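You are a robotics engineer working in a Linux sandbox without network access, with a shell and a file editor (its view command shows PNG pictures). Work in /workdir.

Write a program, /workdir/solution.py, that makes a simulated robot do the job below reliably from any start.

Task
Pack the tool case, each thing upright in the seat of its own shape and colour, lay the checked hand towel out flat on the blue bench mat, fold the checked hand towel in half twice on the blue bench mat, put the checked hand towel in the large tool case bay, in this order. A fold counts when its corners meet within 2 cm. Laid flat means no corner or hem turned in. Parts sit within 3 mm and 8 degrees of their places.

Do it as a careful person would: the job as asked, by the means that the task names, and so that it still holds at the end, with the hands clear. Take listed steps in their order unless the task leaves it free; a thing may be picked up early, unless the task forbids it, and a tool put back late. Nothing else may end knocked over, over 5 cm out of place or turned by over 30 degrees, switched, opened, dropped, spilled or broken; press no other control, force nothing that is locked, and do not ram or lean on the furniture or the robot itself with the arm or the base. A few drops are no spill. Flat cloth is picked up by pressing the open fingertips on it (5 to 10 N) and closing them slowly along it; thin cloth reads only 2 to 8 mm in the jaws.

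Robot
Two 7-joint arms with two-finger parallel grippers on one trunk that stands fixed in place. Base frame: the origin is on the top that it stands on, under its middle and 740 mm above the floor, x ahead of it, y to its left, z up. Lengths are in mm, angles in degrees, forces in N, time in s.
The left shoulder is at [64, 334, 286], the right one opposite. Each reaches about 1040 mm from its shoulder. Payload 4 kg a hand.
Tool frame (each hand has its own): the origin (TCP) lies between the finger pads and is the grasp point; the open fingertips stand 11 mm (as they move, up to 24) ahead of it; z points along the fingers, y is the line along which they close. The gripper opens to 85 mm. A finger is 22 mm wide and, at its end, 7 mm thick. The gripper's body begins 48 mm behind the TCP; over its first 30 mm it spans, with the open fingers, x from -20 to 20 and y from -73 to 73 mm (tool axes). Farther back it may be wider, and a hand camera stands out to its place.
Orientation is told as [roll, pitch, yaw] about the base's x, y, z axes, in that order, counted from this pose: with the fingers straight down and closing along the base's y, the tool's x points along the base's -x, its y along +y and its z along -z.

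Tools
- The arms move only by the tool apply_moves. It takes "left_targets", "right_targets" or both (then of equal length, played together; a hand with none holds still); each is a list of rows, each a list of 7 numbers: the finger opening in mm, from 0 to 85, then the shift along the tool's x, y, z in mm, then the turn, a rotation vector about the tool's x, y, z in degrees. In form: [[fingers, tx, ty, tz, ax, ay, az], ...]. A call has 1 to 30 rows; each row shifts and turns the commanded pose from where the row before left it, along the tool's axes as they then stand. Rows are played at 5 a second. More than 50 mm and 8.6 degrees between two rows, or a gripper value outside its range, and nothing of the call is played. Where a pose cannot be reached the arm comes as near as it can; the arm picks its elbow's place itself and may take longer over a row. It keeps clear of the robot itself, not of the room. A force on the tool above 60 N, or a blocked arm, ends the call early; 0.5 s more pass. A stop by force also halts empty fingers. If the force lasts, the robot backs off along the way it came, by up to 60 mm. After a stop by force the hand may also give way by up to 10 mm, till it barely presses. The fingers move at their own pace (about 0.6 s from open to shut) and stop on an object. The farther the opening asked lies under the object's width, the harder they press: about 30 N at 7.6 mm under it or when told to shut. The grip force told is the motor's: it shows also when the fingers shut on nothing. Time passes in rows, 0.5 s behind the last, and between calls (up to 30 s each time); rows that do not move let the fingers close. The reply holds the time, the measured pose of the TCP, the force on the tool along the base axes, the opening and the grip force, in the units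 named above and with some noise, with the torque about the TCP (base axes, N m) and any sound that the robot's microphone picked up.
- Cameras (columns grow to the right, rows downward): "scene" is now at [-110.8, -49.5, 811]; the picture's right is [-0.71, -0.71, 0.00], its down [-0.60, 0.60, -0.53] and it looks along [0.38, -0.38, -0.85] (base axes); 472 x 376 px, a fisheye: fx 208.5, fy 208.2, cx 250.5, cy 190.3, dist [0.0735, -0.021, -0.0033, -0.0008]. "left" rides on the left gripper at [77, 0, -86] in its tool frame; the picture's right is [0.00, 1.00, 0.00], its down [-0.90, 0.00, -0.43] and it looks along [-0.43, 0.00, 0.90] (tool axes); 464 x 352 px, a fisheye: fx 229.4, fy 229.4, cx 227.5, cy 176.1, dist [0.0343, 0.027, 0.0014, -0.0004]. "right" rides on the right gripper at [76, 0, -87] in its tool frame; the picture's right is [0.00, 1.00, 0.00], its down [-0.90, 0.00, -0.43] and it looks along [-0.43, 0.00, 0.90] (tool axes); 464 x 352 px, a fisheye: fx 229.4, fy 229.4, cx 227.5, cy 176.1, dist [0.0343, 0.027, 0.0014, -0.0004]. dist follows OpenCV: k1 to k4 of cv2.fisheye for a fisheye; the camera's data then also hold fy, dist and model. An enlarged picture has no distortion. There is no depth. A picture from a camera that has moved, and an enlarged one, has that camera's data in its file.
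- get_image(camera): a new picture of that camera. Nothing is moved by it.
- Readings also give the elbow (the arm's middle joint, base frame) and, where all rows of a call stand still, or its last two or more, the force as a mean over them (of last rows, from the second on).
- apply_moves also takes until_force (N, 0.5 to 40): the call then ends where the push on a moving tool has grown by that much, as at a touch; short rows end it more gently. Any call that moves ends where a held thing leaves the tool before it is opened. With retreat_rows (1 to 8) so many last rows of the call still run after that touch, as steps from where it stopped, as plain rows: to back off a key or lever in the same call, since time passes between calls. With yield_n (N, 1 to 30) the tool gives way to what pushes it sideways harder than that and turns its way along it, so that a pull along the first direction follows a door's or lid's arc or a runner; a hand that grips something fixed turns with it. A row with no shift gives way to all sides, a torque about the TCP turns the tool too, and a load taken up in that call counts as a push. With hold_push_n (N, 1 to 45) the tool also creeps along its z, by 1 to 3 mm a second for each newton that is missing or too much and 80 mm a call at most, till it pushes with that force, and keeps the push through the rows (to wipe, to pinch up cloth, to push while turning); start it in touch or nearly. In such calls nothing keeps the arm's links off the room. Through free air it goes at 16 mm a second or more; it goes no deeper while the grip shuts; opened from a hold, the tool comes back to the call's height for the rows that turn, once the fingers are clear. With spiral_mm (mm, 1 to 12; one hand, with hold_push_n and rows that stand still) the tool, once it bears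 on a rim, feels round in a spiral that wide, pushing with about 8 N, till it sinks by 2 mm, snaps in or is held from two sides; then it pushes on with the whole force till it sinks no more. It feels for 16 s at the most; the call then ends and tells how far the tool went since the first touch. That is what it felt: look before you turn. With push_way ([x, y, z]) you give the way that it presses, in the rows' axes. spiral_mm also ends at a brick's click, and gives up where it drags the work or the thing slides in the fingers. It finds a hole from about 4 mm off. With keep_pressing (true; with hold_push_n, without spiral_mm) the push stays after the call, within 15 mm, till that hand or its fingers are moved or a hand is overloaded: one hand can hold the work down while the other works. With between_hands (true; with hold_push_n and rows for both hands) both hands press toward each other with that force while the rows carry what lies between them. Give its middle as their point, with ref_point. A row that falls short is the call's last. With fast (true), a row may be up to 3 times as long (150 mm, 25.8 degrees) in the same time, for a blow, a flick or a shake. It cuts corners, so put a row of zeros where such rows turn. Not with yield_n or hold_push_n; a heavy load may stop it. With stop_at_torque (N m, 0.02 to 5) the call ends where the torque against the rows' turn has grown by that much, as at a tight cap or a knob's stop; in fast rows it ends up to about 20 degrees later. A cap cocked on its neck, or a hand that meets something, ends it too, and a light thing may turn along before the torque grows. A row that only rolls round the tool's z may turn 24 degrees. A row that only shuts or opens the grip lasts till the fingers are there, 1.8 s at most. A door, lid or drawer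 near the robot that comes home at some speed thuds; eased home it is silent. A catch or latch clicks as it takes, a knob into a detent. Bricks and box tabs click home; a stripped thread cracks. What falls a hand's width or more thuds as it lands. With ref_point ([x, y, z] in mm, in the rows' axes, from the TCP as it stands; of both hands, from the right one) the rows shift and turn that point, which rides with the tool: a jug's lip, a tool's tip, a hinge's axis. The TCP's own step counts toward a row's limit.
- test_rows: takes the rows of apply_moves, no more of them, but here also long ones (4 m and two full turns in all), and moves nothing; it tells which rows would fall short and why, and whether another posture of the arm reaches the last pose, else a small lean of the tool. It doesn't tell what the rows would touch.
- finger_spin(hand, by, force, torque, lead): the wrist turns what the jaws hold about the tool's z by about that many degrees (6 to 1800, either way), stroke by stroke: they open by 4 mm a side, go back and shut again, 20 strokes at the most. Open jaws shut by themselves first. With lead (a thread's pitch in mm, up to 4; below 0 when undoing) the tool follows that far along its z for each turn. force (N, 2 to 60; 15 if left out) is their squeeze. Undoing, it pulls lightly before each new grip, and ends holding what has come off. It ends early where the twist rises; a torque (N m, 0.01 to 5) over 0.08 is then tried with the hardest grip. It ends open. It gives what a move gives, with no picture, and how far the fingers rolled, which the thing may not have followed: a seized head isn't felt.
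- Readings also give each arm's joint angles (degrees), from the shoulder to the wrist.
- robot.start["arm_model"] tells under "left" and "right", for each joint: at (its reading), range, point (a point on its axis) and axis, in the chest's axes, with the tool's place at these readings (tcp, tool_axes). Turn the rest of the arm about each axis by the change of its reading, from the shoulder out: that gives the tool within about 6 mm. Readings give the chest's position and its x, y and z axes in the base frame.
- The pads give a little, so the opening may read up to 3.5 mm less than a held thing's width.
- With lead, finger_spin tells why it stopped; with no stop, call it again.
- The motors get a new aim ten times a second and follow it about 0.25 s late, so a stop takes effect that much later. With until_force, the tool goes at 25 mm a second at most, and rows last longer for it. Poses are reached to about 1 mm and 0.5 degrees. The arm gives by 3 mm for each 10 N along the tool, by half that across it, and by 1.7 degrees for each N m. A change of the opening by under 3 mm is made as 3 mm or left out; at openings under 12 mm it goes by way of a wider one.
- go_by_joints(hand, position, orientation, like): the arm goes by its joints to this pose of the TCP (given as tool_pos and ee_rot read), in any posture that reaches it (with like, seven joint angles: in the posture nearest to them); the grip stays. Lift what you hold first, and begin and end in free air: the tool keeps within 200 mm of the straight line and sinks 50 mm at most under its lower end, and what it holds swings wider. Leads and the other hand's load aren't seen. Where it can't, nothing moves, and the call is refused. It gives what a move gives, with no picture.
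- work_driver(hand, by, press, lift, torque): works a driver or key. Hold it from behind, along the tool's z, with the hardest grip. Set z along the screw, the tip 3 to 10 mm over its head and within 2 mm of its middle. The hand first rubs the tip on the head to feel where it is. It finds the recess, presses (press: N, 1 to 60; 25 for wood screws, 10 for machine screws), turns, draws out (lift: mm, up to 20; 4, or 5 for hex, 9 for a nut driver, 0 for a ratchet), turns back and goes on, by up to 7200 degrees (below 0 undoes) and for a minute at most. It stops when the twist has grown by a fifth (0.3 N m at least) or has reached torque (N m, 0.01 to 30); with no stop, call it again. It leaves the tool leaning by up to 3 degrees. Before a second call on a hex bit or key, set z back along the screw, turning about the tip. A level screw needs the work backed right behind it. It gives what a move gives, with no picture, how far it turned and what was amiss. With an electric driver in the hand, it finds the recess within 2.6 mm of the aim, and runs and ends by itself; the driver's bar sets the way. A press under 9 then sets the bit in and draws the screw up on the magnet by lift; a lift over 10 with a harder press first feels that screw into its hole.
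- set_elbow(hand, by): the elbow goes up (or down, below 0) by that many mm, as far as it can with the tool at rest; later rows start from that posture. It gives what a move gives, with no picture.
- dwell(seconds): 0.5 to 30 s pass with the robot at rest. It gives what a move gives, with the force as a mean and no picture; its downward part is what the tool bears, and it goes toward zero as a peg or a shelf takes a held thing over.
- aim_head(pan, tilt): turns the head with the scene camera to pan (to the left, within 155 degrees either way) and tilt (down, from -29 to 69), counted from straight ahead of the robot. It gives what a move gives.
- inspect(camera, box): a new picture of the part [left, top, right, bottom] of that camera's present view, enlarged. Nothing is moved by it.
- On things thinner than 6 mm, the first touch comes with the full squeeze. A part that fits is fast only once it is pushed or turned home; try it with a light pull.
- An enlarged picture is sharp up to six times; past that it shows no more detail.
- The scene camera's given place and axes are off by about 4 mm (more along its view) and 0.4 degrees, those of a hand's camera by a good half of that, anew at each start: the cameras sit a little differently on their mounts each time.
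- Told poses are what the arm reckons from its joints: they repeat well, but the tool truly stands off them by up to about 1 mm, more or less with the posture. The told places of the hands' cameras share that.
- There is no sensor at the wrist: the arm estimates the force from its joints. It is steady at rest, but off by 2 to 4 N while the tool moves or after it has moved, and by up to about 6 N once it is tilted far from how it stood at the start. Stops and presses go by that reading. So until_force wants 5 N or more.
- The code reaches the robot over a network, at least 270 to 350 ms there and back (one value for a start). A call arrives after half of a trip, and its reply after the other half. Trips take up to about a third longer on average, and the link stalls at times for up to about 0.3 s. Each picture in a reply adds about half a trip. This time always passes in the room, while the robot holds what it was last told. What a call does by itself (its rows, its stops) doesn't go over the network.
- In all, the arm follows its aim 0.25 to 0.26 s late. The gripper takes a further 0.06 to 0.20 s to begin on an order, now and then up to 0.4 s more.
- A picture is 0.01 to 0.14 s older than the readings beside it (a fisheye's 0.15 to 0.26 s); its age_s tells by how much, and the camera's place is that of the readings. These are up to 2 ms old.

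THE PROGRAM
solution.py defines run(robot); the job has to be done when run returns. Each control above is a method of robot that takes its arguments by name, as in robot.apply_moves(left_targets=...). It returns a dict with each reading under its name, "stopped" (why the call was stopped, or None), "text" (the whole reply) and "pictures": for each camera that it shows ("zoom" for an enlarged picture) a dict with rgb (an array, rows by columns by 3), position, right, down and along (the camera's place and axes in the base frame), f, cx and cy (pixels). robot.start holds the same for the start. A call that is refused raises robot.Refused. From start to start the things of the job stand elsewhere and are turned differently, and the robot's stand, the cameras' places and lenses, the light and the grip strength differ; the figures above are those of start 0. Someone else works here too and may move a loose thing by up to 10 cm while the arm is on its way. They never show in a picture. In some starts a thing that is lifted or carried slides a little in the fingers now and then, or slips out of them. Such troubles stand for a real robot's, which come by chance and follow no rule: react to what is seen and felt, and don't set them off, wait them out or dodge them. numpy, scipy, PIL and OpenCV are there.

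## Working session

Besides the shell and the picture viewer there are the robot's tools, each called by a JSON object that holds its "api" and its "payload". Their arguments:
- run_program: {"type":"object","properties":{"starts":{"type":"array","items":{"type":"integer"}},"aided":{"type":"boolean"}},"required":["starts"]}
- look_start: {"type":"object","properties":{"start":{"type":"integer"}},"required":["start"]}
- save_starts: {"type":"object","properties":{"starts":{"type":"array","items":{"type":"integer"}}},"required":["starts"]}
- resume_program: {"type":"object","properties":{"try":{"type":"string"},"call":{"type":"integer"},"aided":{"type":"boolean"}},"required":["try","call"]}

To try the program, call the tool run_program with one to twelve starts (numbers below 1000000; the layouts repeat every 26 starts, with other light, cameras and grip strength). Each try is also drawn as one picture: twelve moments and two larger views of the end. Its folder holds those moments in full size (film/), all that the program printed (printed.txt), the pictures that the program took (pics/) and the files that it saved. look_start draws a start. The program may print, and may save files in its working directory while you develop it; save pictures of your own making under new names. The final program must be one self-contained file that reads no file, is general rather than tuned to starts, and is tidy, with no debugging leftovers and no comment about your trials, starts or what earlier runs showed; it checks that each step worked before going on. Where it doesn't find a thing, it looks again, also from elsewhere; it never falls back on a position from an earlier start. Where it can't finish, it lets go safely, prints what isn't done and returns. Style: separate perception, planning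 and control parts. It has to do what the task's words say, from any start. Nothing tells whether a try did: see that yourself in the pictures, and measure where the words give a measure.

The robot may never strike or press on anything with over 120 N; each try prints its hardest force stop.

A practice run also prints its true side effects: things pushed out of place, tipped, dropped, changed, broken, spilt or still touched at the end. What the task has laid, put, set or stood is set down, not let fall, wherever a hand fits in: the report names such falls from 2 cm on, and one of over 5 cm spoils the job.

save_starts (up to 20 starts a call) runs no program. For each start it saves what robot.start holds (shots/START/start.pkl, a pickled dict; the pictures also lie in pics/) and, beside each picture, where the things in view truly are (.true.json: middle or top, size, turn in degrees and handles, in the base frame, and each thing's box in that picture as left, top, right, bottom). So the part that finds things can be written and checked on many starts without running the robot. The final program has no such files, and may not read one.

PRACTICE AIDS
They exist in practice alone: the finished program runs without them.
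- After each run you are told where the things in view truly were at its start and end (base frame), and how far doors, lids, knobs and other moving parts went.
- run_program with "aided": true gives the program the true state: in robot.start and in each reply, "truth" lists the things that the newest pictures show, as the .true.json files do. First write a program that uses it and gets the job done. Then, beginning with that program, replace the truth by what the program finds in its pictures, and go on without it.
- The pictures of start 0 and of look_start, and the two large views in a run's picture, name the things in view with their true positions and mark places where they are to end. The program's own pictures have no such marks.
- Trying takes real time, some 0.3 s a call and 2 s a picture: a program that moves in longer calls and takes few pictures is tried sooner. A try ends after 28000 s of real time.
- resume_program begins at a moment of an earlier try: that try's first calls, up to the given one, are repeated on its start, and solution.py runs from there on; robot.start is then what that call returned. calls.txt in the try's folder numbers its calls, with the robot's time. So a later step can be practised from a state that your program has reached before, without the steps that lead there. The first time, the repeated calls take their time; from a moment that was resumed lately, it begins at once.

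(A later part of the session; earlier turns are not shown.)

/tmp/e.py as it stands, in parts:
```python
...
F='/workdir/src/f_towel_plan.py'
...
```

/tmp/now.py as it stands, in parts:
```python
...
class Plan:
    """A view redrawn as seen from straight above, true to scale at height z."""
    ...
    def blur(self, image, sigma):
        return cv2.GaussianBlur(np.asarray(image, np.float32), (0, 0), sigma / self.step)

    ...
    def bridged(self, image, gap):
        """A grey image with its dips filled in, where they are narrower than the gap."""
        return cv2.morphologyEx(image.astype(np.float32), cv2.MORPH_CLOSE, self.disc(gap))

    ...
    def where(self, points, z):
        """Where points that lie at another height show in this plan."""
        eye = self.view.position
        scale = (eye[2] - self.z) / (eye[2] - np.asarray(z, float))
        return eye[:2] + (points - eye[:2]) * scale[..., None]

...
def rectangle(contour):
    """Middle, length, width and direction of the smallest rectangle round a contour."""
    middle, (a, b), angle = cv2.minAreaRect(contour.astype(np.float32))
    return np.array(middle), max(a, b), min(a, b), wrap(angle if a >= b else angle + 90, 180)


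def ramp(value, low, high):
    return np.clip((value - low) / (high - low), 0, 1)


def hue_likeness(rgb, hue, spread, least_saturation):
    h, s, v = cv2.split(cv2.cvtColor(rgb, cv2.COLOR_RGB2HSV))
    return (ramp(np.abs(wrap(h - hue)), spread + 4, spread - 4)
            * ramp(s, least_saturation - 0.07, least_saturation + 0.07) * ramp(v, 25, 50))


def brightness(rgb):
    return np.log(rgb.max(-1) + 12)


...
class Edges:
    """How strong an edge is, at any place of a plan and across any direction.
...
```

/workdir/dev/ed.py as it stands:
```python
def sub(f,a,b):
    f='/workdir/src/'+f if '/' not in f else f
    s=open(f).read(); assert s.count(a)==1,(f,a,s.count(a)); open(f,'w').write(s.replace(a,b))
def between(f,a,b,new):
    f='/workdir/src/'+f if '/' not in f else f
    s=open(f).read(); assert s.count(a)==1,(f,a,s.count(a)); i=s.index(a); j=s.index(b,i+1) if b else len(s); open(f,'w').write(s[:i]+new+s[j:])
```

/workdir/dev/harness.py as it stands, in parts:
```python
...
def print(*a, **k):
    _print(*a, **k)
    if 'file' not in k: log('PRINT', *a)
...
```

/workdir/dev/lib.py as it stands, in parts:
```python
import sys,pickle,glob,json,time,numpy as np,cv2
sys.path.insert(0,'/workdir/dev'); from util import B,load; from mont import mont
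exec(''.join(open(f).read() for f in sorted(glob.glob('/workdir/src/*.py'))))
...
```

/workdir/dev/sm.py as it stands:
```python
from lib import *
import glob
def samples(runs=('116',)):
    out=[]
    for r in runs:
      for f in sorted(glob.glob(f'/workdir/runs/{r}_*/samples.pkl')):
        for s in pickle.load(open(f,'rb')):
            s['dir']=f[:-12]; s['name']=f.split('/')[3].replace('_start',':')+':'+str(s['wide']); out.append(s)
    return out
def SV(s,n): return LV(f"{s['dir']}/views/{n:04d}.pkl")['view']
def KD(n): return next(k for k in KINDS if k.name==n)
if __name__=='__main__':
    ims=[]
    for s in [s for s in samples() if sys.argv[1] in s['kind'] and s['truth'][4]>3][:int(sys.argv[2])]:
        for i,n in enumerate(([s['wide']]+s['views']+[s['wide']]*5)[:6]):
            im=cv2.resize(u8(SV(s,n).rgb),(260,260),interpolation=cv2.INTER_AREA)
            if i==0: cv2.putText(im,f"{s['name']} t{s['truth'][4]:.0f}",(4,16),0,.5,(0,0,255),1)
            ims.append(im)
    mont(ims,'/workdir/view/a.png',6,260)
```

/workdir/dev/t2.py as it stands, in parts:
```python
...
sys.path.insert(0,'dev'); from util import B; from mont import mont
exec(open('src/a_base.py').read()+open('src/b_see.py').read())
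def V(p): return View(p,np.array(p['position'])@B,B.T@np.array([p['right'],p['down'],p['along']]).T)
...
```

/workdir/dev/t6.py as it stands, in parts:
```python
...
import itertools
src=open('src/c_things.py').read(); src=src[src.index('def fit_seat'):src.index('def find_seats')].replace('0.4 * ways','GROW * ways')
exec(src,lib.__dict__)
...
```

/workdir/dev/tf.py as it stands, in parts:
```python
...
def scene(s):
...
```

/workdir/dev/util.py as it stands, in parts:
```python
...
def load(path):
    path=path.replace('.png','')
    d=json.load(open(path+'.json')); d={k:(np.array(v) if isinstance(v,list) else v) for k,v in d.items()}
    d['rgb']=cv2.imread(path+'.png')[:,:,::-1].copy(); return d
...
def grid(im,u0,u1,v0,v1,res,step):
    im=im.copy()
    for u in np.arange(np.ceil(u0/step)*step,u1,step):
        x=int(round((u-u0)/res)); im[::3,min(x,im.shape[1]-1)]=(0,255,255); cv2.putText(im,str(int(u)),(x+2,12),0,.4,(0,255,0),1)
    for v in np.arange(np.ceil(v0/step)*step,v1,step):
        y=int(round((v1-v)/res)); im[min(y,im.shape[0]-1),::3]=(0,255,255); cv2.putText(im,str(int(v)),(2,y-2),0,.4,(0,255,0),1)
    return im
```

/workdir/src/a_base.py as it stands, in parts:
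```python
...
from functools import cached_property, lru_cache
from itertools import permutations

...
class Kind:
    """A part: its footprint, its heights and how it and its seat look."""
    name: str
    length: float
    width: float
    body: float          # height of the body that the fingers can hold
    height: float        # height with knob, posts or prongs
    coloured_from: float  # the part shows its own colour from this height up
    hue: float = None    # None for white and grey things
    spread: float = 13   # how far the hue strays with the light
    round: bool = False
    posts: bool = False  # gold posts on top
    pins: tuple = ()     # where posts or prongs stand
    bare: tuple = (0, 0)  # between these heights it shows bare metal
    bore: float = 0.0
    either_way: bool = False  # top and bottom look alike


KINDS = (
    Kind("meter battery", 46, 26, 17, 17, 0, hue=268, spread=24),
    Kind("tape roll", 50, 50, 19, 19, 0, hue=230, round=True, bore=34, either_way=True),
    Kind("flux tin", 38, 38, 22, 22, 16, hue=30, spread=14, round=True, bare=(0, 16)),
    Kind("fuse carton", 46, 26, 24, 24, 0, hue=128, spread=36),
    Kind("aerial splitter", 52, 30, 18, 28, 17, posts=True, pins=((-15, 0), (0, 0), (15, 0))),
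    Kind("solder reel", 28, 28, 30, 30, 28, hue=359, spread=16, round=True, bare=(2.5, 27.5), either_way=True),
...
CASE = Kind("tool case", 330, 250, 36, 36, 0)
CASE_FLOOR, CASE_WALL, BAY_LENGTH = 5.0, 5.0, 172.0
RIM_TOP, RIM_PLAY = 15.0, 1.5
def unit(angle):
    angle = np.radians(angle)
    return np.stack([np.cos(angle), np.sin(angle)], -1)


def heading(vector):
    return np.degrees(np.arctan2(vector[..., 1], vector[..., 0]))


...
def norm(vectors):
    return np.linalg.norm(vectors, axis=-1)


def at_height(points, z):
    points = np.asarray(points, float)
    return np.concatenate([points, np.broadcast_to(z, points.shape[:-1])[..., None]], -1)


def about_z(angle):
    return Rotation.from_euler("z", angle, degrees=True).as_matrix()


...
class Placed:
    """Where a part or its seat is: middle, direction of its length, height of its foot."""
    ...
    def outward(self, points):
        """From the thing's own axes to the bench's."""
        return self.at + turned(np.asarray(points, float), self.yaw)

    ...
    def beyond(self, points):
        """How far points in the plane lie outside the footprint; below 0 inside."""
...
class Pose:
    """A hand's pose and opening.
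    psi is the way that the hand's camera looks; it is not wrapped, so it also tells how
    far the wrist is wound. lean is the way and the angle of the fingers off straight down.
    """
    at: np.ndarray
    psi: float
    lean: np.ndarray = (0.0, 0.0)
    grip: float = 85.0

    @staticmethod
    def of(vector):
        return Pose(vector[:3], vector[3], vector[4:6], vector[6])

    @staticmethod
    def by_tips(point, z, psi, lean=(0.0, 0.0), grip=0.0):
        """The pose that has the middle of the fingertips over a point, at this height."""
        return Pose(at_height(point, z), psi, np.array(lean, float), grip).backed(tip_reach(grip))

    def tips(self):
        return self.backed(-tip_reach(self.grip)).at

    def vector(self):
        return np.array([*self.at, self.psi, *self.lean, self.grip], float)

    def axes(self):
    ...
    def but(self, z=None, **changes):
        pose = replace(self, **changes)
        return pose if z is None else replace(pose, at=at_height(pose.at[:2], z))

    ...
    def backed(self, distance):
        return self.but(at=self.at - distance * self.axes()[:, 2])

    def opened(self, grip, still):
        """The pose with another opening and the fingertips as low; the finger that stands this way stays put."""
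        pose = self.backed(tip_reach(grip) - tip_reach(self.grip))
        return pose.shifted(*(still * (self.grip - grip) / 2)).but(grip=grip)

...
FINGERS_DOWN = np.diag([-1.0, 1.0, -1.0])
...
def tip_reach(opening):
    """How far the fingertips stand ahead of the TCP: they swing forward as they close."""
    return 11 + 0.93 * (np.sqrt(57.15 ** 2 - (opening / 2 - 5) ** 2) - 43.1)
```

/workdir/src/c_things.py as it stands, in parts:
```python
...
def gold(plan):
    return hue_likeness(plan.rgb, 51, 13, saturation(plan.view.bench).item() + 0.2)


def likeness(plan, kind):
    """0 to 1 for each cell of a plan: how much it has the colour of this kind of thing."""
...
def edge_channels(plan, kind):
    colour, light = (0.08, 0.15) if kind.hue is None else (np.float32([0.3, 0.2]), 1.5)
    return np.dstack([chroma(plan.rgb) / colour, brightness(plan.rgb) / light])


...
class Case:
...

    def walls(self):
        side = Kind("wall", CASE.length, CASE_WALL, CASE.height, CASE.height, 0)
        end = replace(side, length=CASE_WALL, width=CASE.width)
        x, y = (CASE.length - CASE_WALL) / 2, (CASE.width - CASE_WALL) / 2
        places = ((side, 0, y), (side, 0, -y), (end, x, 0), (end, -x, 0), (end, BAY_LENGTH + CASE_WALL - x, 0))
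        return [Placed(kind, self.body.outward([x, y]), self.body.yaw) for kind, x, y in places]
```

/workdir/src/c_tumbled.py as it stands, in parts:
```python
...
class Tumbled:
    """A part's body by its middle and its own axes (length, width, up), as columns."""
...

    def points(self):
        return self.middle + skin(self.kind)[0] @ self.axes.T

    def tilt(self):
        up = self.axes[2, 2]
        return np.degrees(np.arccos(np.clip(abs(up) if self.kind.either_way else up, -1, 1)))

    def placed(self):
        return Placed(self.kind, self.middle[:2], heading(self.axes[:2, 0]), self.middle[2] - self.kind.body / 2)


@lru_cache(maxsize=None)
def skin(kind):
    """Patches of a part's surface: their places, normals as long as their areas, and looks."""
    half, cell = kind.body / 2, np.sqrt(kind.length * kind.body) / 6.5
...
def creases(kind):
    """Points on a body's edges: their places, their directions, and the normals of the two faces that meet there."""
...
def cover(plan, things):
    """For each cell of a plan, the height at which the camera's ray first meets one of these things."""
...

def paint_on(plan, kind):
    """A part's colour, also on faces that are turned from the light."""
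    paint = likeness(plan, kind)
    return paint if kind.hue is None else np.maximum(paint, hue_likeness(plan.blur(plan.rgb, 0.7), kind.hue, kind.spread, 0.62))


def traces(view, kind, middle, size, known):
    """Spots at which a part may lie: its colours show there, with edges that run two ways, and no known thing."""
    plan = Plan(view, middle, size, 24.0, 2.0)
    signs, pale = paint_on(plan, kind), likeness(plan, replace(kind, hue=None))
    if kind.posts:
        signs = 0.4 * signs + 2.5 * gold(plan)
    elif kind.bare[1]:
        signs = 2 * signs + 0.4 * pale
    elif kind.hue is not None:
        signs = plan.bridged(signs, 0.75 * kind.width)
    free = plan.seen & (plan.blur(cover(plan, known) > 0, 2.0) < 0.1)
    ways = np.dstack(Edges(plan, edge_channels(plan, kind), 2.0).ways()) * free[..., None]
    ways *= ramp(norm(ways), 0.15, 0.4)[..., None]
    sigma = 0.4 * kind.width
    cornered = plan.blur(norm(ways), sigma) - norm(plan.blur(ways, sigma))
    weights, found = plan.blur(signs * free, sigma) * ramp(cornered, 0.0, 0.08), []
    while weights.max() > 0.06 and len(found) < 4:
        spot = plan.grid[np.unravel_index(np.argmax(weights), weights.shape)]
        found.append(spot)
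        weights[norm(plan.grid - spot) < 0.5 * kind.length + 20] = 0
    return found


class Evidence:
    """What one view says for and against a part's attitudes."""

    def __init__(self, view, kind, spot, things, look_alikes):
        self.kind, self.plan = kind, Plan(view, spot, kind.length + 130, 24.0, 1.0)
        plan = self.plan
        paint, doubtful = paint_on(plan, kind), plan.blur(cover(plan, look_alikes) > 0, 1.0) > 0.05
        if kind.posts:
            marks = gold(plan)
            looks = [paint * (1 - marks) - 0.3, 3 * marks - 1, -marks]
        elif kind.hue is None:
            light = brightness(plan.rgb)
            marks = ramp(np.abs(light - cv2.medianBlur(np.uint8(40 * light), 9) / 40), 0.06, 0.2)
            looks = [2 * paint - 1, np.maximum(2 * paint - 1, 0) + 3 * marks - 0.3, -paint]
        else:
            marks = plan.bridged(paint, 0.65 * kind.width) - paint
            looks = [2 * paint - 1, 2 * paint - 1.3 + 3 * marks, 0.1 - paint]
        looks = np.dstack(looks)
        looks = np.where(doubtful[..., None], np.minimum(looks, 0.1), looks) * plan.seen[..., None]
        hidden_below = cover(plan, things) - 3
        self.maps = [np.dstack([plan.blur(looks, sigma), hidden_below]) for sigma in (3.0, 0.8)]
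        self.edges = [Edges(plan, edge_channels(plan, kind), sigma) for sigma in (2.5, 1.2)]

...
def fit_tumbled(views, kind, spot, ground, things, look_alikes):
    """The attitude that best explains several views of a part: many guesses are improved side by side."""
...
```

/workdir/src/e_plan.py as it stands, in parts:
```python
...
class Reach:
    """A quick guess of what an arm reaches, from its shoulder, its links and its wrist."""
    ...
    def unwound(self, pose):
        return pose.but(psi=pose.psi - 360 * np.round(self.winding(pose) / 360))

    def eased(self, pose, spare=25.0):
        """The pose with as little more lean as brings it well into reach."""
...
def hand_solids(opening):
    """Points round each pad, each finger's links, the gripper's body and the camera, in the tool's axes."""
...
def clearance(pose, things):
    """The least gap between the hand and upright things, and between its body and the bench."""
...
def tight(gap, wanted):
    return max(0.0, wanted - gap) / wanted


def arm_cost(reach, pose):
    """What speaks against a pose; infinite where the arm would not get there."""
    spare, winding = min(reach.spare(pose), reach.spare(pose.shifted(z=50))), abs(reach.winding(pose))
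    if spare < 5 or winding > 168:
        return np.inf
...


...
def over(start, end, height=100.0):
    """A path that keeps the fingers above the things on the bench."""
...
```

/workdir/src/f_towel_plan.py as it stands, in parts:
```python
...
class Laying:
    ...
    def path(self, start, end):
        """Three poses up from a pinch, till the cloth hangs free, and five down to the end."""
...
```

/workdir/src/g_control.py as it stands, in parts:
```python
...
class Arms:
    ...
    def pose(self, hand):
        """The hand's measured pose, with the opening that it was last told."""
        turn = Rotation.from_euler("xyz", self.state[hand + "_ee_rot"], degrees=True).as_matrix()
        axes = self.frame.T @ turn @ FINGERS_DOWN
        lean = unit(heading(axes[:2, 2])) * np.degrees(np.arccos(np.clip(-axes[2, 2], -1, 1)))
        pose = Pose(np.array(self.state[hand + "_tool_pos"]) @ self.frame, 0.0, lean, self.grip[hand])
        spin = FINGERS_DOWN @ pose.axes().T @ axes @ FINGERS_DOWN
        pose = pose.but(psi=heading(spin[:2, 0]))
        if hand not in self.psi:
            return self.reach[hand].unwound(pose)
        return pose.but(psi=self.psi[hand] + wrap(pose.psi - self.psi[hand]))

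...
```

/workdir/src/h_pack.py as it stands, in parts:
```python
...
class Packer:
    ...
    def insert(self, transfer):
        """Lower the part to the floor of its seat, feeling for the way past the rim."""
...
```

View /workdir/view/a.png

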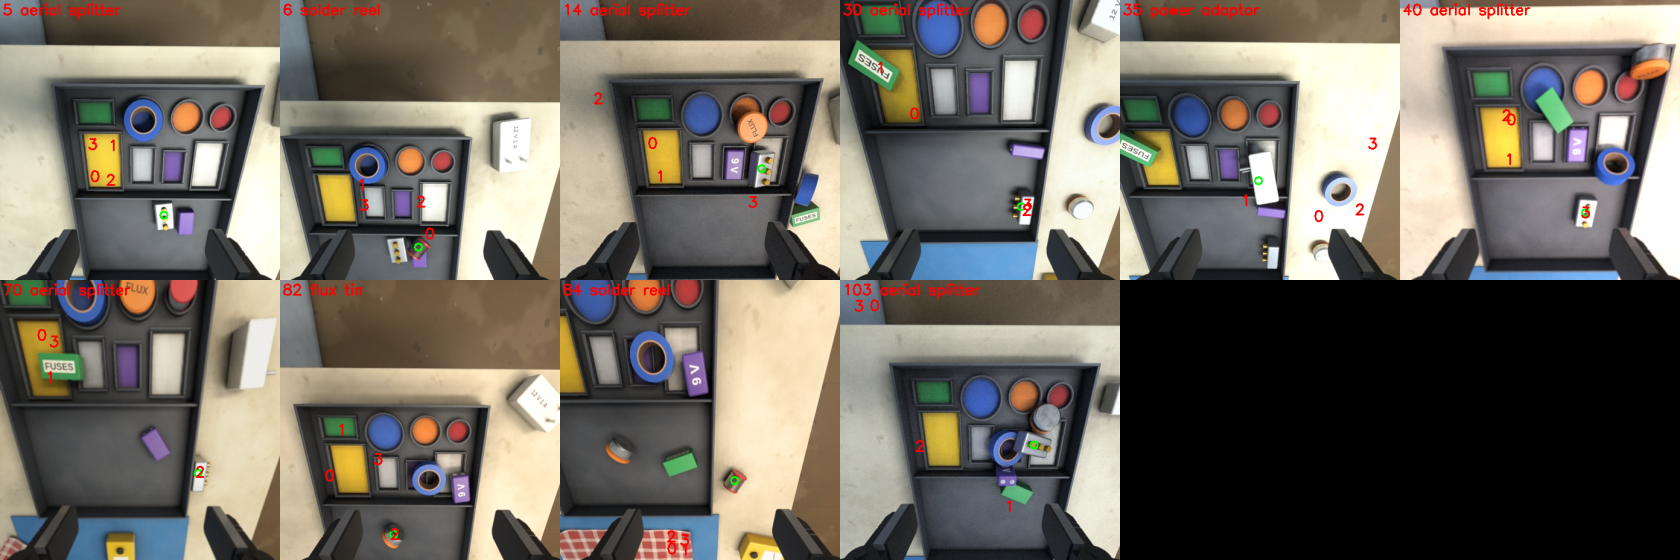

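```bash
cd /workdir; python3 - <<'E'
import sys; sys.path.insert(0,'dev')
from ed import *
between('src/c_tumbled.py','def paint_on','class Evidence','''def narrow(plan, image, width):
    """A grey image without its patches that are wider than this."""
    return image * (plan.blur(plan.opened(image > 0.3, width), 2.0) < 0.1)


def paint_on(plan, kind):
    """A part's colour, also on faces that are turned from the light."""
    paint = likeness(plan, kind)
    if kind.hue is None:
        return paint
    return np.maximum(paint, hue_likeness(plan.blur(plan.rgb, 0.7), kind.hue, kind.spread, 0.62))


def traces(view, kind, middle, size, known):
    """Spots at which a part may lie: its colours show there, with edges that run two ways, and no known thing."""
    plan = Plan(view, middle, size, 24.0, 2.0)
    signs = paint_on(plan, kind)
    if kind.posts:
        signs = 0.3 * (signs - gold(plan)) + 4 * narrow(plan, gold(plan), 16)
    elif kind.bare[1]:
        signs = 3 * signs + 0.4 * likeness(plan, replace(kind, hue=None))
    elif kind.hue is not None:
        signs = plan.bridged(signs, 0.75 * kind.width)
    free = plan.seen & (plan.blur(cover(plan, known) > 0, 2.0) < 0.1)
    ways = np.dstack(Edges(plan, edge_channels(plan, kind), 2.0).ways()) * free[..., None]
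    ways *= ramp(norm(ways), 0.15, 0.4)[..., None]
    sigma = 0.4 * kind.width
    cornered = plan.blur(norm(ways), sigma) - norm(plan.blur(ways, sigma))
    weights, found = plan.blur(signs * free, sigma) * ramp(cornered, 0.0, 0.08), []
    while weights.max() > 0.06 and len(found) < 4:
        spot = plan.grid[np.unravel_index(np.argmax(weights), weights.shape)]
        found.append(spot)
        weights[norm(plan.grid - spot) < 0.5 * kind.length + 20] = 0
    return found


''')
between('src/c_tumbled.py','        if kind.posts:\n            marks','        looks = np.dstack(looks)','''        if kind.posts:
            marks = narrow(plan, gold(plan), 16)
            looks = [paint - gold(plan) - 0.3, 3 * marks - 1, -marks]
        elif kind.hue is None:
            light = brightness(plan.rgb)
            marks = ramp(np.abs(light - cv2.medianBlur(np.uint8(40 * light), 9) / 40), 0.06, 0.2)
            looks = [2 * paint - 1, np.maximum(2 * paint - 1, 0) + 3 * marks - 0.3, -paint]
        else:
            marks = plan.bridged(paint, 0.65 * kind.width) - paint
            looks = [2 * paint - 1, 2 * paint - 1.3 + 3 * marks, 0.1 - paint]
''')
sub('src/c_tumbled.py','''        looks = np.where(doubtful[..., None], np.minimum(looks, 0.1), looks) * plan.seen[..., None]
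''','''        if kind.hue is None:  # the bench may look pale, too
            doubtful |= (plan.blur(plan.opened(paint > 0.3, kind.width + 18), 2.0) > 0.1) & (marks < 0.3)
        looks = np.where((doubtful & (marks * kind.posts < 0.3))[..., None], np.minimum(looks, 0.1), looks) * plan.seen[..., None]
''')
E
cat > dev/tn.py <<'E'
from tf import *
S=samples()
def one(a):
    i,k=a; s=dict(S[i]); k0=KD(s['kind']); t=s['truth']; s['loose']=dict(s['loose']); s['loose'][k0.name]=(t[:2],t[3],t[2]-k0.height/2); s['kind']=k.name
    k,case,mat,parts,alike,foot=scene(s); T=LV(f"{s['dir']}/views/{s['wide']:04d}.pkl"); tk=TR(T,k.name)
    p=t[:2]+50*unit(i*77.)
    if tk is not None and norm(tk[:2]-p)<110: return None
    f=fit_tumbled([SV(s,n) for n in s['views']],k,p,foot(p),parts+case.walls(),alike); return k.name,round(f.score,2),i
if __name__=='__main__':
    with Pool(2) as p: R=[r for r in p.map(one,[(i,KINDS[k]) for k in (2,4,5,7) for i in range(k,len(S),6) if S[i]['views'] and S[i]['kind']!=KINDS[k].name],1) if r]
    for k in KINDS: print(k.name,sorted([r[1:] for r in R if r[0]==k.name])[::-1][:8])
E
cd dev; python3 tn.py; python3 tt.py splitter,adaptor,tin,reel | grep -v "true \[\]"; python3 tf.py splitter,adaptor,tin
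```

```text
meter battery []
tape roll []
flux tin [(0.74, 20), (0.38, 32), (0.37, 74), (0.29, 62), (0.28, 86), (0.28, 44), (0.28, 26), (0.15, 68)]
fuse carton []
aerial splitter [(0.92, 106), (0.9, 52), (0.72, 34), (0.63, 4), (0.6, 28), (0.55, 58), (0.54, 88), (0.5, 22)]
solder reel [(0.24, 53), (0.2, 17), (0.18, 23), (0.08, 35), (0.06, 11), (0.05, 29), (0.03, 89), (0.03, 65)]
signal finder []
power adaptor [(0.4, 7), (0.35, 55), (0.31, 67), (0.29, 13), (0.27, 37), (0.19, 97), (0.18, 91), (0.17, 31)]
35 116:15:687 power adaptor tilt 90.0 [(0.49, 120), (0.76, 47), (1.25, 171), (1.18, 162)]
79 116:24:554 power adaptor tilt 42.0 [(1.09, 5), (0.81, 15), (1.28, 82), (0.67, 243)]
82 116:25:355 flux tin tilt 90.0 [(0.39, 146), (0.83, 193), (0.81, 2), (0.48, 140)]
84 116:25:432 solder reel tilt 90.0 [(1.02, 183), (1.02, 159), (0.94, 160), (1.06, 136)]
103 116:5:416 aerial splitter tilt 28.0 [(0.82, 220), (0.76, 265), (0.6, 111), (0.66, 210)]
flux tin true [0.68, 0.75, 0.81, 0.92, 0.96] false [0.98, 0.83, 0.77, 0.75, 0.67, 0.66, 0.64, 0.6]
aerial splitter true [1.13, 1.19, 1.22, 1.35, 1.37] false [1.17, 1.12, 1.1, 1.08, 1.02, 0.98, 0.93, 0.92]
solder reel true [0.66, 0.67, 0.83, 0.84, 0.84] false [1.06, 1.02, 1.02, 0.94, 0.65, 0.65, 0.59, 0.59]
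power adaptor true [0.81, 1.07, 1.09, 1.12, 1.19] false [1.28, 1.25, 1.18, 1.04, 0.99, 0.95, 0.89, 0.84]
52
flux tin 13 / 13 med err 1.3 tilt 2.0 good scores [0.44 0.49 2.31]
aerial splitter 15 / 15 med err 1.6 tilt 2.6 good scores [0.28 1.05 1.72]
power adaptor 12 / 12 med err 1.4 tilt 2.1 good scores [1.06 1.08 1.83]
2 116:1:370 flux tin tilt 1 got 0 err [-0.   0.3 -1.9] s1.94 3.1s
```

```bash
cd /workdir; python3 - <<'E'
import sys; sys.path.insert(0,'dev')
from ed import *
# ---- base
sub('src/a_base.py','''    either_way: bool = False  # top and bottom look alike
''','''    either_way: bool = False  # top and bottom look alike
    sure: float = 0.7    # from this score on, a fit of its attitude counts
''')
sub('src/a_base.py','bare=(0, 16)),','bare=(0, 16), sure=0.4),')
sub('src/a_base.py','pins=((-15, 0), (0, 0), (15, 0))),','pins=((-15, 0), (0, 0), (15, 0)), sure=0.95),')
sub('src/a_base.py','''    @staticmethod
    def by_tips(''','''    @staticmethod
    def by_axes(at, axes, grip):
        lean = unit(heading(axes[:2, 2])) * np.degrees(np.arccos(np.clip(-axes[2, 2], -1, 1)))
        spin = FINGERS_DOWN @ Pose(at, 0.0, lean).axes().T @ axes @ FINGERS_DOWN
        return Pose(at, heading(spin[:2, 0]), lean, grip)

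    @staticmethod
    def by_tips(''')
between('src/g_control.py','        axes = self.frame.T @ turn @ FINGERS_DOWN','        if hand not in self.psi','''        pose = Pose.by_axes(np.array(self.state[hand + "_tool_pos"]) @ self.frame,
                            self.frame.T @ turn @ FINGERS_DOWN, self.grip[hand])
''')
sub('src/c_things.py','''    def walls(self):''','''    def floors(self):
        """The case's floor, and the seats' rims as one slab."""
        rims = Kind("rims", CASE.length - BAY_LENGTH - 2 * CASE_WALL, CASE.width, RIM_TOP, RIM_TOP, 0)
        return [replace(self.body, kind=replace(CASE, height=CASE_FLOOR), foot=0.0),
                Placed(rims, self.body.outward([(CASE.length - rims.length) / 2, 0]), self.body.yaw)]

    def walls(self):''')
sub('src/c_tumbled.py','''    def placed(self):
        return Placed(self.kind, self.middle[:2], heading(self.axes[:2, 0]), self.middle[2] - self.kind.body / 2)
''','''    def points(self):
        return self.middle + np.vstack([creases(self.kind)[0], skin(self.kind)[0]]) @ self.axes.T

    def placed(self):
        """The part as if it stood upright."""
        return Placed(self.kind, self.middle[:2], heading(self.axes[:2, 0]), self.middle[2] - self.kind.body / 2, 1.0)

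    def bounds(self):
        """An upright box round the part."""
        points = self.points()
        middle, length, width, yaw = rectangle(points[:, :2])
        top = points[:, 2].max()
        return Placed(replace(self.kind, length=length, width=width, body=top, height=top, round=False), middle, yaw)
''')
sub('src/c_tumbled.py','''    def points(self):
        return self.middle + skin(self.kind)[0] @ self.axes.T

''','')
E
cat > src/e_righting.py <<'E'


# =============================================================================
# Planning: getting a fallen part back on its foot
# =============================================================================

@dataclass(eq=False)
class Righting:
    """A grip on a tumbled part, and the pose that sets it down in a better attitude."""
    pick: Pose
    width: float
    put: Pose
    after: Tumbled
    cost: float


def floor_gap(pose, floors):
    """How far the fingertips stay above what they stand over."""
    tips = pose.at + np.vstack(hand_solids(pose.grip)[:4:2]) @ pose.axes().T
    below = [np.where(floor.beyond(tips[:, :2]) < 2, floor.kind.height, 0.0) for floor in floors]
    return (tips[:, 2] - np.max(below, 0)).min()


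def closing_ways(part):
    """The fairly level directions along which the fingers can close on a part, in its own axes, with its width."""
    kind, up = part.kind, part.axes[2]
    if kind.round:
        ways = [(at_height(unit(heading(up[:2]) + turn), 0), kind.width) for turn in range(0, 360, 30)]
    else:
        ways = [(sign * np.eye(3)[i], width) for i, width in enumerate((kind.length, kind.width)) for sign in (-1, 1)]
    if not kind.posts:
        ways += [(sign * np.eye(3)[2], kind.body) for sign in (-1, 1)]
    return [(way, width) for way, width in ways if width <= 70 and abs(up @ way) < 0.65]


def picks(part, things, floors, reach):
    """Open poses at a tumbled part, each with the width between the fingers and a cost."""
    points, normals, _ = skin(part.kind)
    for way, width in closing_ways(part):
        across, face = part.axes @ way, normals @ way > 0.9 * norm(normals)
        down = across * across[2] - [0, 0, 1]
        for lean in (0, -18, 18, -36, 36, -45, 45, -54, 54):
            fingers = Rotation.from_rotvec(lean * across, degrees=True).apply(down / norm(down))
            axes = np.column_stack([np.cross(across, fingers), across, fingers])
            x, _, z = (points[face] @ part.axes.T @ axes).T
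            for depth, side in product((8, 3, -2, -7), (0, -7, 7)):
                held = norm(normals[face])[(np.abs(x - side) < 11) & (z < depth)].sum()
                pose = reach.unwound(Pose.by_axes(part.middle + axes @ [side, 0, depth - tip_reach(width)], axes, width))
                cost = arm_cost(reach, pose) + (norm(pose.lean) / 45) ** 2 + abs(side) / 7 + 4 * tight(held, 300) ** 2
                if held < 70 or cost == np.inf or floor_gap(pose, floors) < 1.0:
                    continue
                for play in (7.0, 4.0):
                    pose = pose.but(grip=min(85.0, width + 2 * play))
                    gap = min(clearance(pose.backed(back), things) for back in (0, 25))
                    if gap >= 3.0:
                        break
                if gap >= 1.0:
                    yield pose, width, cost + 4 * tight(min(gap, play), 6) ** 2
                    if side == 0 and depth < 8 and held < 150:
                        break


def rests(part, pick, spot):
    """The steady attitudes in which a part can be set on a spot from this grip, with level jaws."""
    across, fingers = (part.axes.T @ pick.axes())[:, 1:].T
    if not part.kind.round:
        ups = [sign * axis for axis in np.eye(3) for sign in (-1, 1) if abs(axis @ across) < 0.5]
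    elif abs(across[2]) < 0.5:
        ups = [sign * axis for axis in (np.eye(3)[2], np.cross(across, np.eye(3)[2])) for sign in (-1, 1)]
    else:
        ups = [-fingers]
    for up in ups:
        if up @ fingers < -0.5:
            axes = np.array([np.cross(across, up), across, up])
            yield Tumbled(part.kind, at_height(spot.at, spot.foot - (creases(part.kind)[0] @ up).min()), axes)


def work_left(part):
    """What it still takes to get a part upright from a steady attitude; tall ones may topple, too."""
    turns = round(part.tilt() / 90)
    ungrippable = part.kind.length > 70 and abs(part.axes[2, 1]) > 0.5
    return 10 * (turns + 1.5 * ungrippable) + part.middle[2] / 10


def rightings(part, spot, things, floors, reach):
    """Ways to bring a tumbled part to a free spot, and as near to upright as one grip allows; the best first."""
    def put_pose(pick, after):
        turn = after.axes @ part.axes.T
        return reach.unwound(Pose.by_axes(after.middle + turn @ (pick.at - part.middle), turn @ pick.axes(), pick.grip))

    rough = []
    for pick, width, cost in picks(part, things, floors, reach):
        for after in rests(part, pick, spot):
            put = put_pose(pick.but(grip=width), after)
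            if floor_gap(put, floors) >= 1.5 and clearance(put, []) >= 0:
                rough.append(Righting(pick, width, put, after, cost + (norm(put.lean) / 45) ** 2 + work_left(after)))
    found = []
    inward = unit(heading(reach.shoulder[:2] - spot.at))
    for way in sorted(rough, key=lambda way: way.cost)[:40]:
        for turn in range(0, 360, 30):
            after = replace(way.after, axes=about_z(turn) @ way.after.axes)
            put = put_pose(way.pick.but(grip=way.width - 10), after)
            cost = way.cost + arm_cost(reach, put) + abs(put.psi - way.pick.psi) / 200 + 3 * max(0, after.axes[:2, 2] @ inward)
            if cost < np.inf and clearance(put.but(grip=way.width + 10), things) >= 0:
                found.append(replace(way, put=put, after=after, cost=cost))
    return sorted(found, key=lambda way: way.cost)


def shove(part, things, toward, reach):
    """For a part that leaves no room for the fingers: the closed hand on its top, and a shift that frees it."""
    points = part.points()

    def room(shift):
        gaps = [min(thing.beyond(points[:, :2] + share * shift).min() for thing in things) for share in (0.3, 1.0)]
        return min(gaps[0], 8) + min(gaps[1], 25) + shift @ unit(heading(toward - part.middle[:2])) / 15

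    poses = [reach.eased(reach.unwound(Pose.by_tips(part.middle[:2], points[:, 2].max() + 4, psi)))
             for psi in np.arange(0.0, 360.0, 30.0)]
    return (min(poses, key=lambda pose: arm_cost(reach, pose) - min(clearance(pose, things), 10)),
            max(35 * unit(np.arange(0.0, 360.0, 30.0)), key=room))
E
sed -i 's/^from itertools import permutations/from itertools import cycle, permutations, product/' src/a_base.py
python3 - <<'E'
import sys; sys.path.insert(0,'/workdir/dev')
from ed import *
sub('/workdir/src/e_righting.py','''                    if side == 0 and depth < 8 and held < 150:
                        break
''','')
E
cat > dev/tp.py <<'E'
from tf import *
import os
S=samples(); st=pickle.load(open('/workdir/shots/0/start.pkl','rb')); F=about_z(-45.)
reach=Reach(st['arm_model']['right'],np.array(st['chest position'])@F,F.T@np.array(st['chest axes']).T)
def fit(i):
    s=S[i]; k,case,mat,parts,alike,foot=scene(s); t=s['truth']
    f=fit_tumbled([SV(s,n) for n in s['views']],k,t[:2],foot(t[:2]),parts+case.walls(),alike); return f.middle,f.axes
def one(i):
    s=S[i]; k,case,mat,parts,alike,foot=scene(s); f=Tumbled(k,*FITS[i]); t0=time.time(); out=[]
    parts=[p for p in parts if p.kind in KINDS]   # other strays do not count
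    things=parts+case.walls()
    for n in range(5):
        spot=max((Placed(k,mat.outward([x,y]),0.,3.) for x in (90,30) for y in (-40,40)),key=lambda sp:min(70.,*(t.beyond(sp.at) for t in things)))
        W=rightings(f,spot,things,case.floors()+[mat],reach)
        if not W: out.append('NONE'); break
        w=W[0]; out.append(f"{f.tilt():.0f}>{w.after.tilt():.0f} (w{w.width:.0f} l{norm(w.pick.lean):.0f}/{norm(w.put.lean):.0f} c{w.cost-work_left(w.after):.1f})"); f=w.after
        if f.tilt()<5: break
    return f"{i} {s['name']} {k.name} {s['truth'][:3].round()} {' '.join(out)} {(time.time()-t0)/len(out):.1f}s"
if __name__=='__main__':
    idx=[i for i,s in enumerate(S) if s['views'] and ':14:' not in s['name']]
    if not os.path.exists('fits.pkl'):
        with Pool(2) as p: pickle.dump(dict(zip(idx,p.map(fit,idx,1))),open('fits.pkl','wb'))
    FITS=pickle.load(open('fits.pkl','rb'))
    with Pool(2) as p: R=p.map(one,idx,1)
    open('/tmp/tp.txt','w').write('\n'.join(R))
E
cd dev; time python3 tp.py; grep -v " [0-9]>0 (w.. l[0-9]*/[0-9]* c[0-3]" /tmp/tp.txt | cut -d' ' -f1,4- | cut -c1-150
```

```text
0 battery [801. -42.  14.] 180>90 (w46 l45/45 c3.3) 90>0 (w46 l45/45 c3.3) 0.5s
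1 roll [963.  26.  20.] 14>0 (w50 l18/32 c2.4) 0.5s
6 reel [831. -47.  34.] 70>0 (w28 l44/31 c2.2) 1.1s
7 finder [828.  86.  37.] 25>0 (w52 l18/7 c0.4) 0.4s
8 adaptor [891. -78.  44.] 30>0 (w40 l21/10 c0.6) 0.5s
11 roll [ 862. -126.   26.] 62>0 (w50 l36/26 c1.4) 1.2s
14 splitter [893. -55.  24.] 18>0 (w30 l18/2 c0.6) 0.4s
16 reel [609.  31.  17.] 90>0 (w28 l45/45 c2.5) 0.8s
18 adaptor [ 661. -140.   32.] 33>0 (w68 l18/15 c0.4) 0.6s
26 battery [827. -79.  18.] 93>90 (w17 l3/2 c1.1) 90>0 (w46 l45/45 c3.3) 0.7s
28 tin [ 730. -181.   11.] 177>90 (w38 l45/46 c2.9) 90>0 (w38 l54/36 c3.3) 1.1s
29 carton [923. 109.  23.] 13>0 (w26 l19/7 c0.4) 0.4s
30 splitter [736. -81.  20.] 87>0 (w52 l45/42 c2.6) 0.5s
32 reel [592. -70.  17.] 87>0 (w28 l36/57 c2.8) 0.7s
35 adaptor [884. -60.  38.] 88>90 (w30 l2/27 c0.8) 90>0 (w68 l36/54 c2.9) 0.4s
36 battery [899. -60.  14.] NONE 0.1s
37 roll [871. -60.  29.] 44>0 (w50 l20/40 c4.3) 0.5s
38 tin [991. -80.  32.] 81>0 (w38 l54/27 c3.0) 0.4s
39 carton [941.  25.  27.] 92>90 (w24 l2/0 c0.6) 90>0 (w46 l45/45 c2.4) 0.6s
42 finder [713. -37.  39.] 23>0 (w52 l23/1 c0.6) 0.5s
43 adaptor [ 773. -141.   20.] 90>0 (w68 l36/54 c2.7) 0.6s
44 battery [820.  23.  18.] 91>0 (w46 l45/46 c3.0) 0.7s
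46 tin [877. -74.  21.] 165>90 (w38 l36/39 c4.9) 90>0 (w38 l54/36 c3.3) 0.7s
47 carton [787. -53.  17.] 177>90 (w46 l45/48 c2.6) 90>0 (w46 l45/45 c2.5) 0.6s
49 splitter [576. -81.  18.] 179>90 (w52 l45/45 c3.1) 90>0 (w52 l45/45 c2.5) 0.5s
51 adaptor [730.  -8.  25.] 88>0 (w68 l36/52 c3.6) 0.7s
54 battery [793. -18.  14.] 177>90 (w46 l45/48 c3.8) 90>0 (w46 l45/45 c3.2) 0.6s
58 finder [647. -65.  20.] NONE 0.3s
60 splitter [745. -15.  20.] 88>0 (w52 l45/43 c2.3) 0.5s
62 battery [797. -57.  14.] 179>90 (w46 l45/46 c3.3) 90>0 (w46 l45/45 c3.3) 0.5s
69 adaptor [ 906. -175.   20.] 90>0 (w68 l45/45 c2.3) 0.6s
70 splitter [ 748. -129.   15.] 90>0 (w52 l45/45 c2.3) 0.5s
71 battery [923. -65.  19.] 162>90 (w26 l54/54 c6.7) 90>0 (w26 l45/45 c2.8) 0.4s
72 roll [958.  27.  23.] 21>0 (w50 l21/37 c1.9) 0.6s
74 carton [ 751. -148.   13.] 92>0 (w46 l45/47 c2.4) 0.8s
76 splitter [658. -42.  29.] 78>0 (w30 l18/60 c4.8) 0.4s
79 adaptor [703. -25.  45.] 44>0 (w40 l36/8 c0.8) 0.4s
82 tin [788.  25.  24.] 87>0 (w38 l54/33 c2.9) 1.1s
83 carton [766. -60.  18.] 88>0 (w46 l36/52 c2.9) 0.6s
84 reel [ 731. -146.   14.] 89>0 (w28 l45/46 c2.4) 0.9s
87 finder [647. -96.  20.] NONE 0.3s
88 adaptor [785. -83.  44.] 47>0 (w68 l24/26 c1.1) 0.5s
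89 battery [837. -48.  27.] 45>0 (w26 l36/9 c1.1) 0.5s
91 tin [906. -63.  24.] 100>0 (w38 l45/55 c4.7) 0.6s
97 finder [635.  39.  37.] 24>0 (w52 l19/6 c0.4) 0.5s
98 adaptor [779. -59.  25.] 88>0 (w68 l45/43 c2.5) 0.8s
100 roll [901.  -7.  27.] 23>0 (w50 l18/5 c0.6) 0.9s
101 tin [936. -57.  25.] 176>90 (w38 l45/47 c2.6) 90>0 (w38 l54/36 c3.3) 0.9s
102 carton [836. -60.  31.] 89>90 (w24 l18/33 c1.0) 90>0 (w46 l45/45 c2.5) 0.5s
103 splitter [904. -43.  32.] 27>0 (w30 l19/8 c0.5) 0.4s
105 reel [595. -68.  17.] 88>0 (w28 l45/43 c2.5) 0.7s
real	3m18.512s
user	6m22.251s
sys	0m9.945s
```

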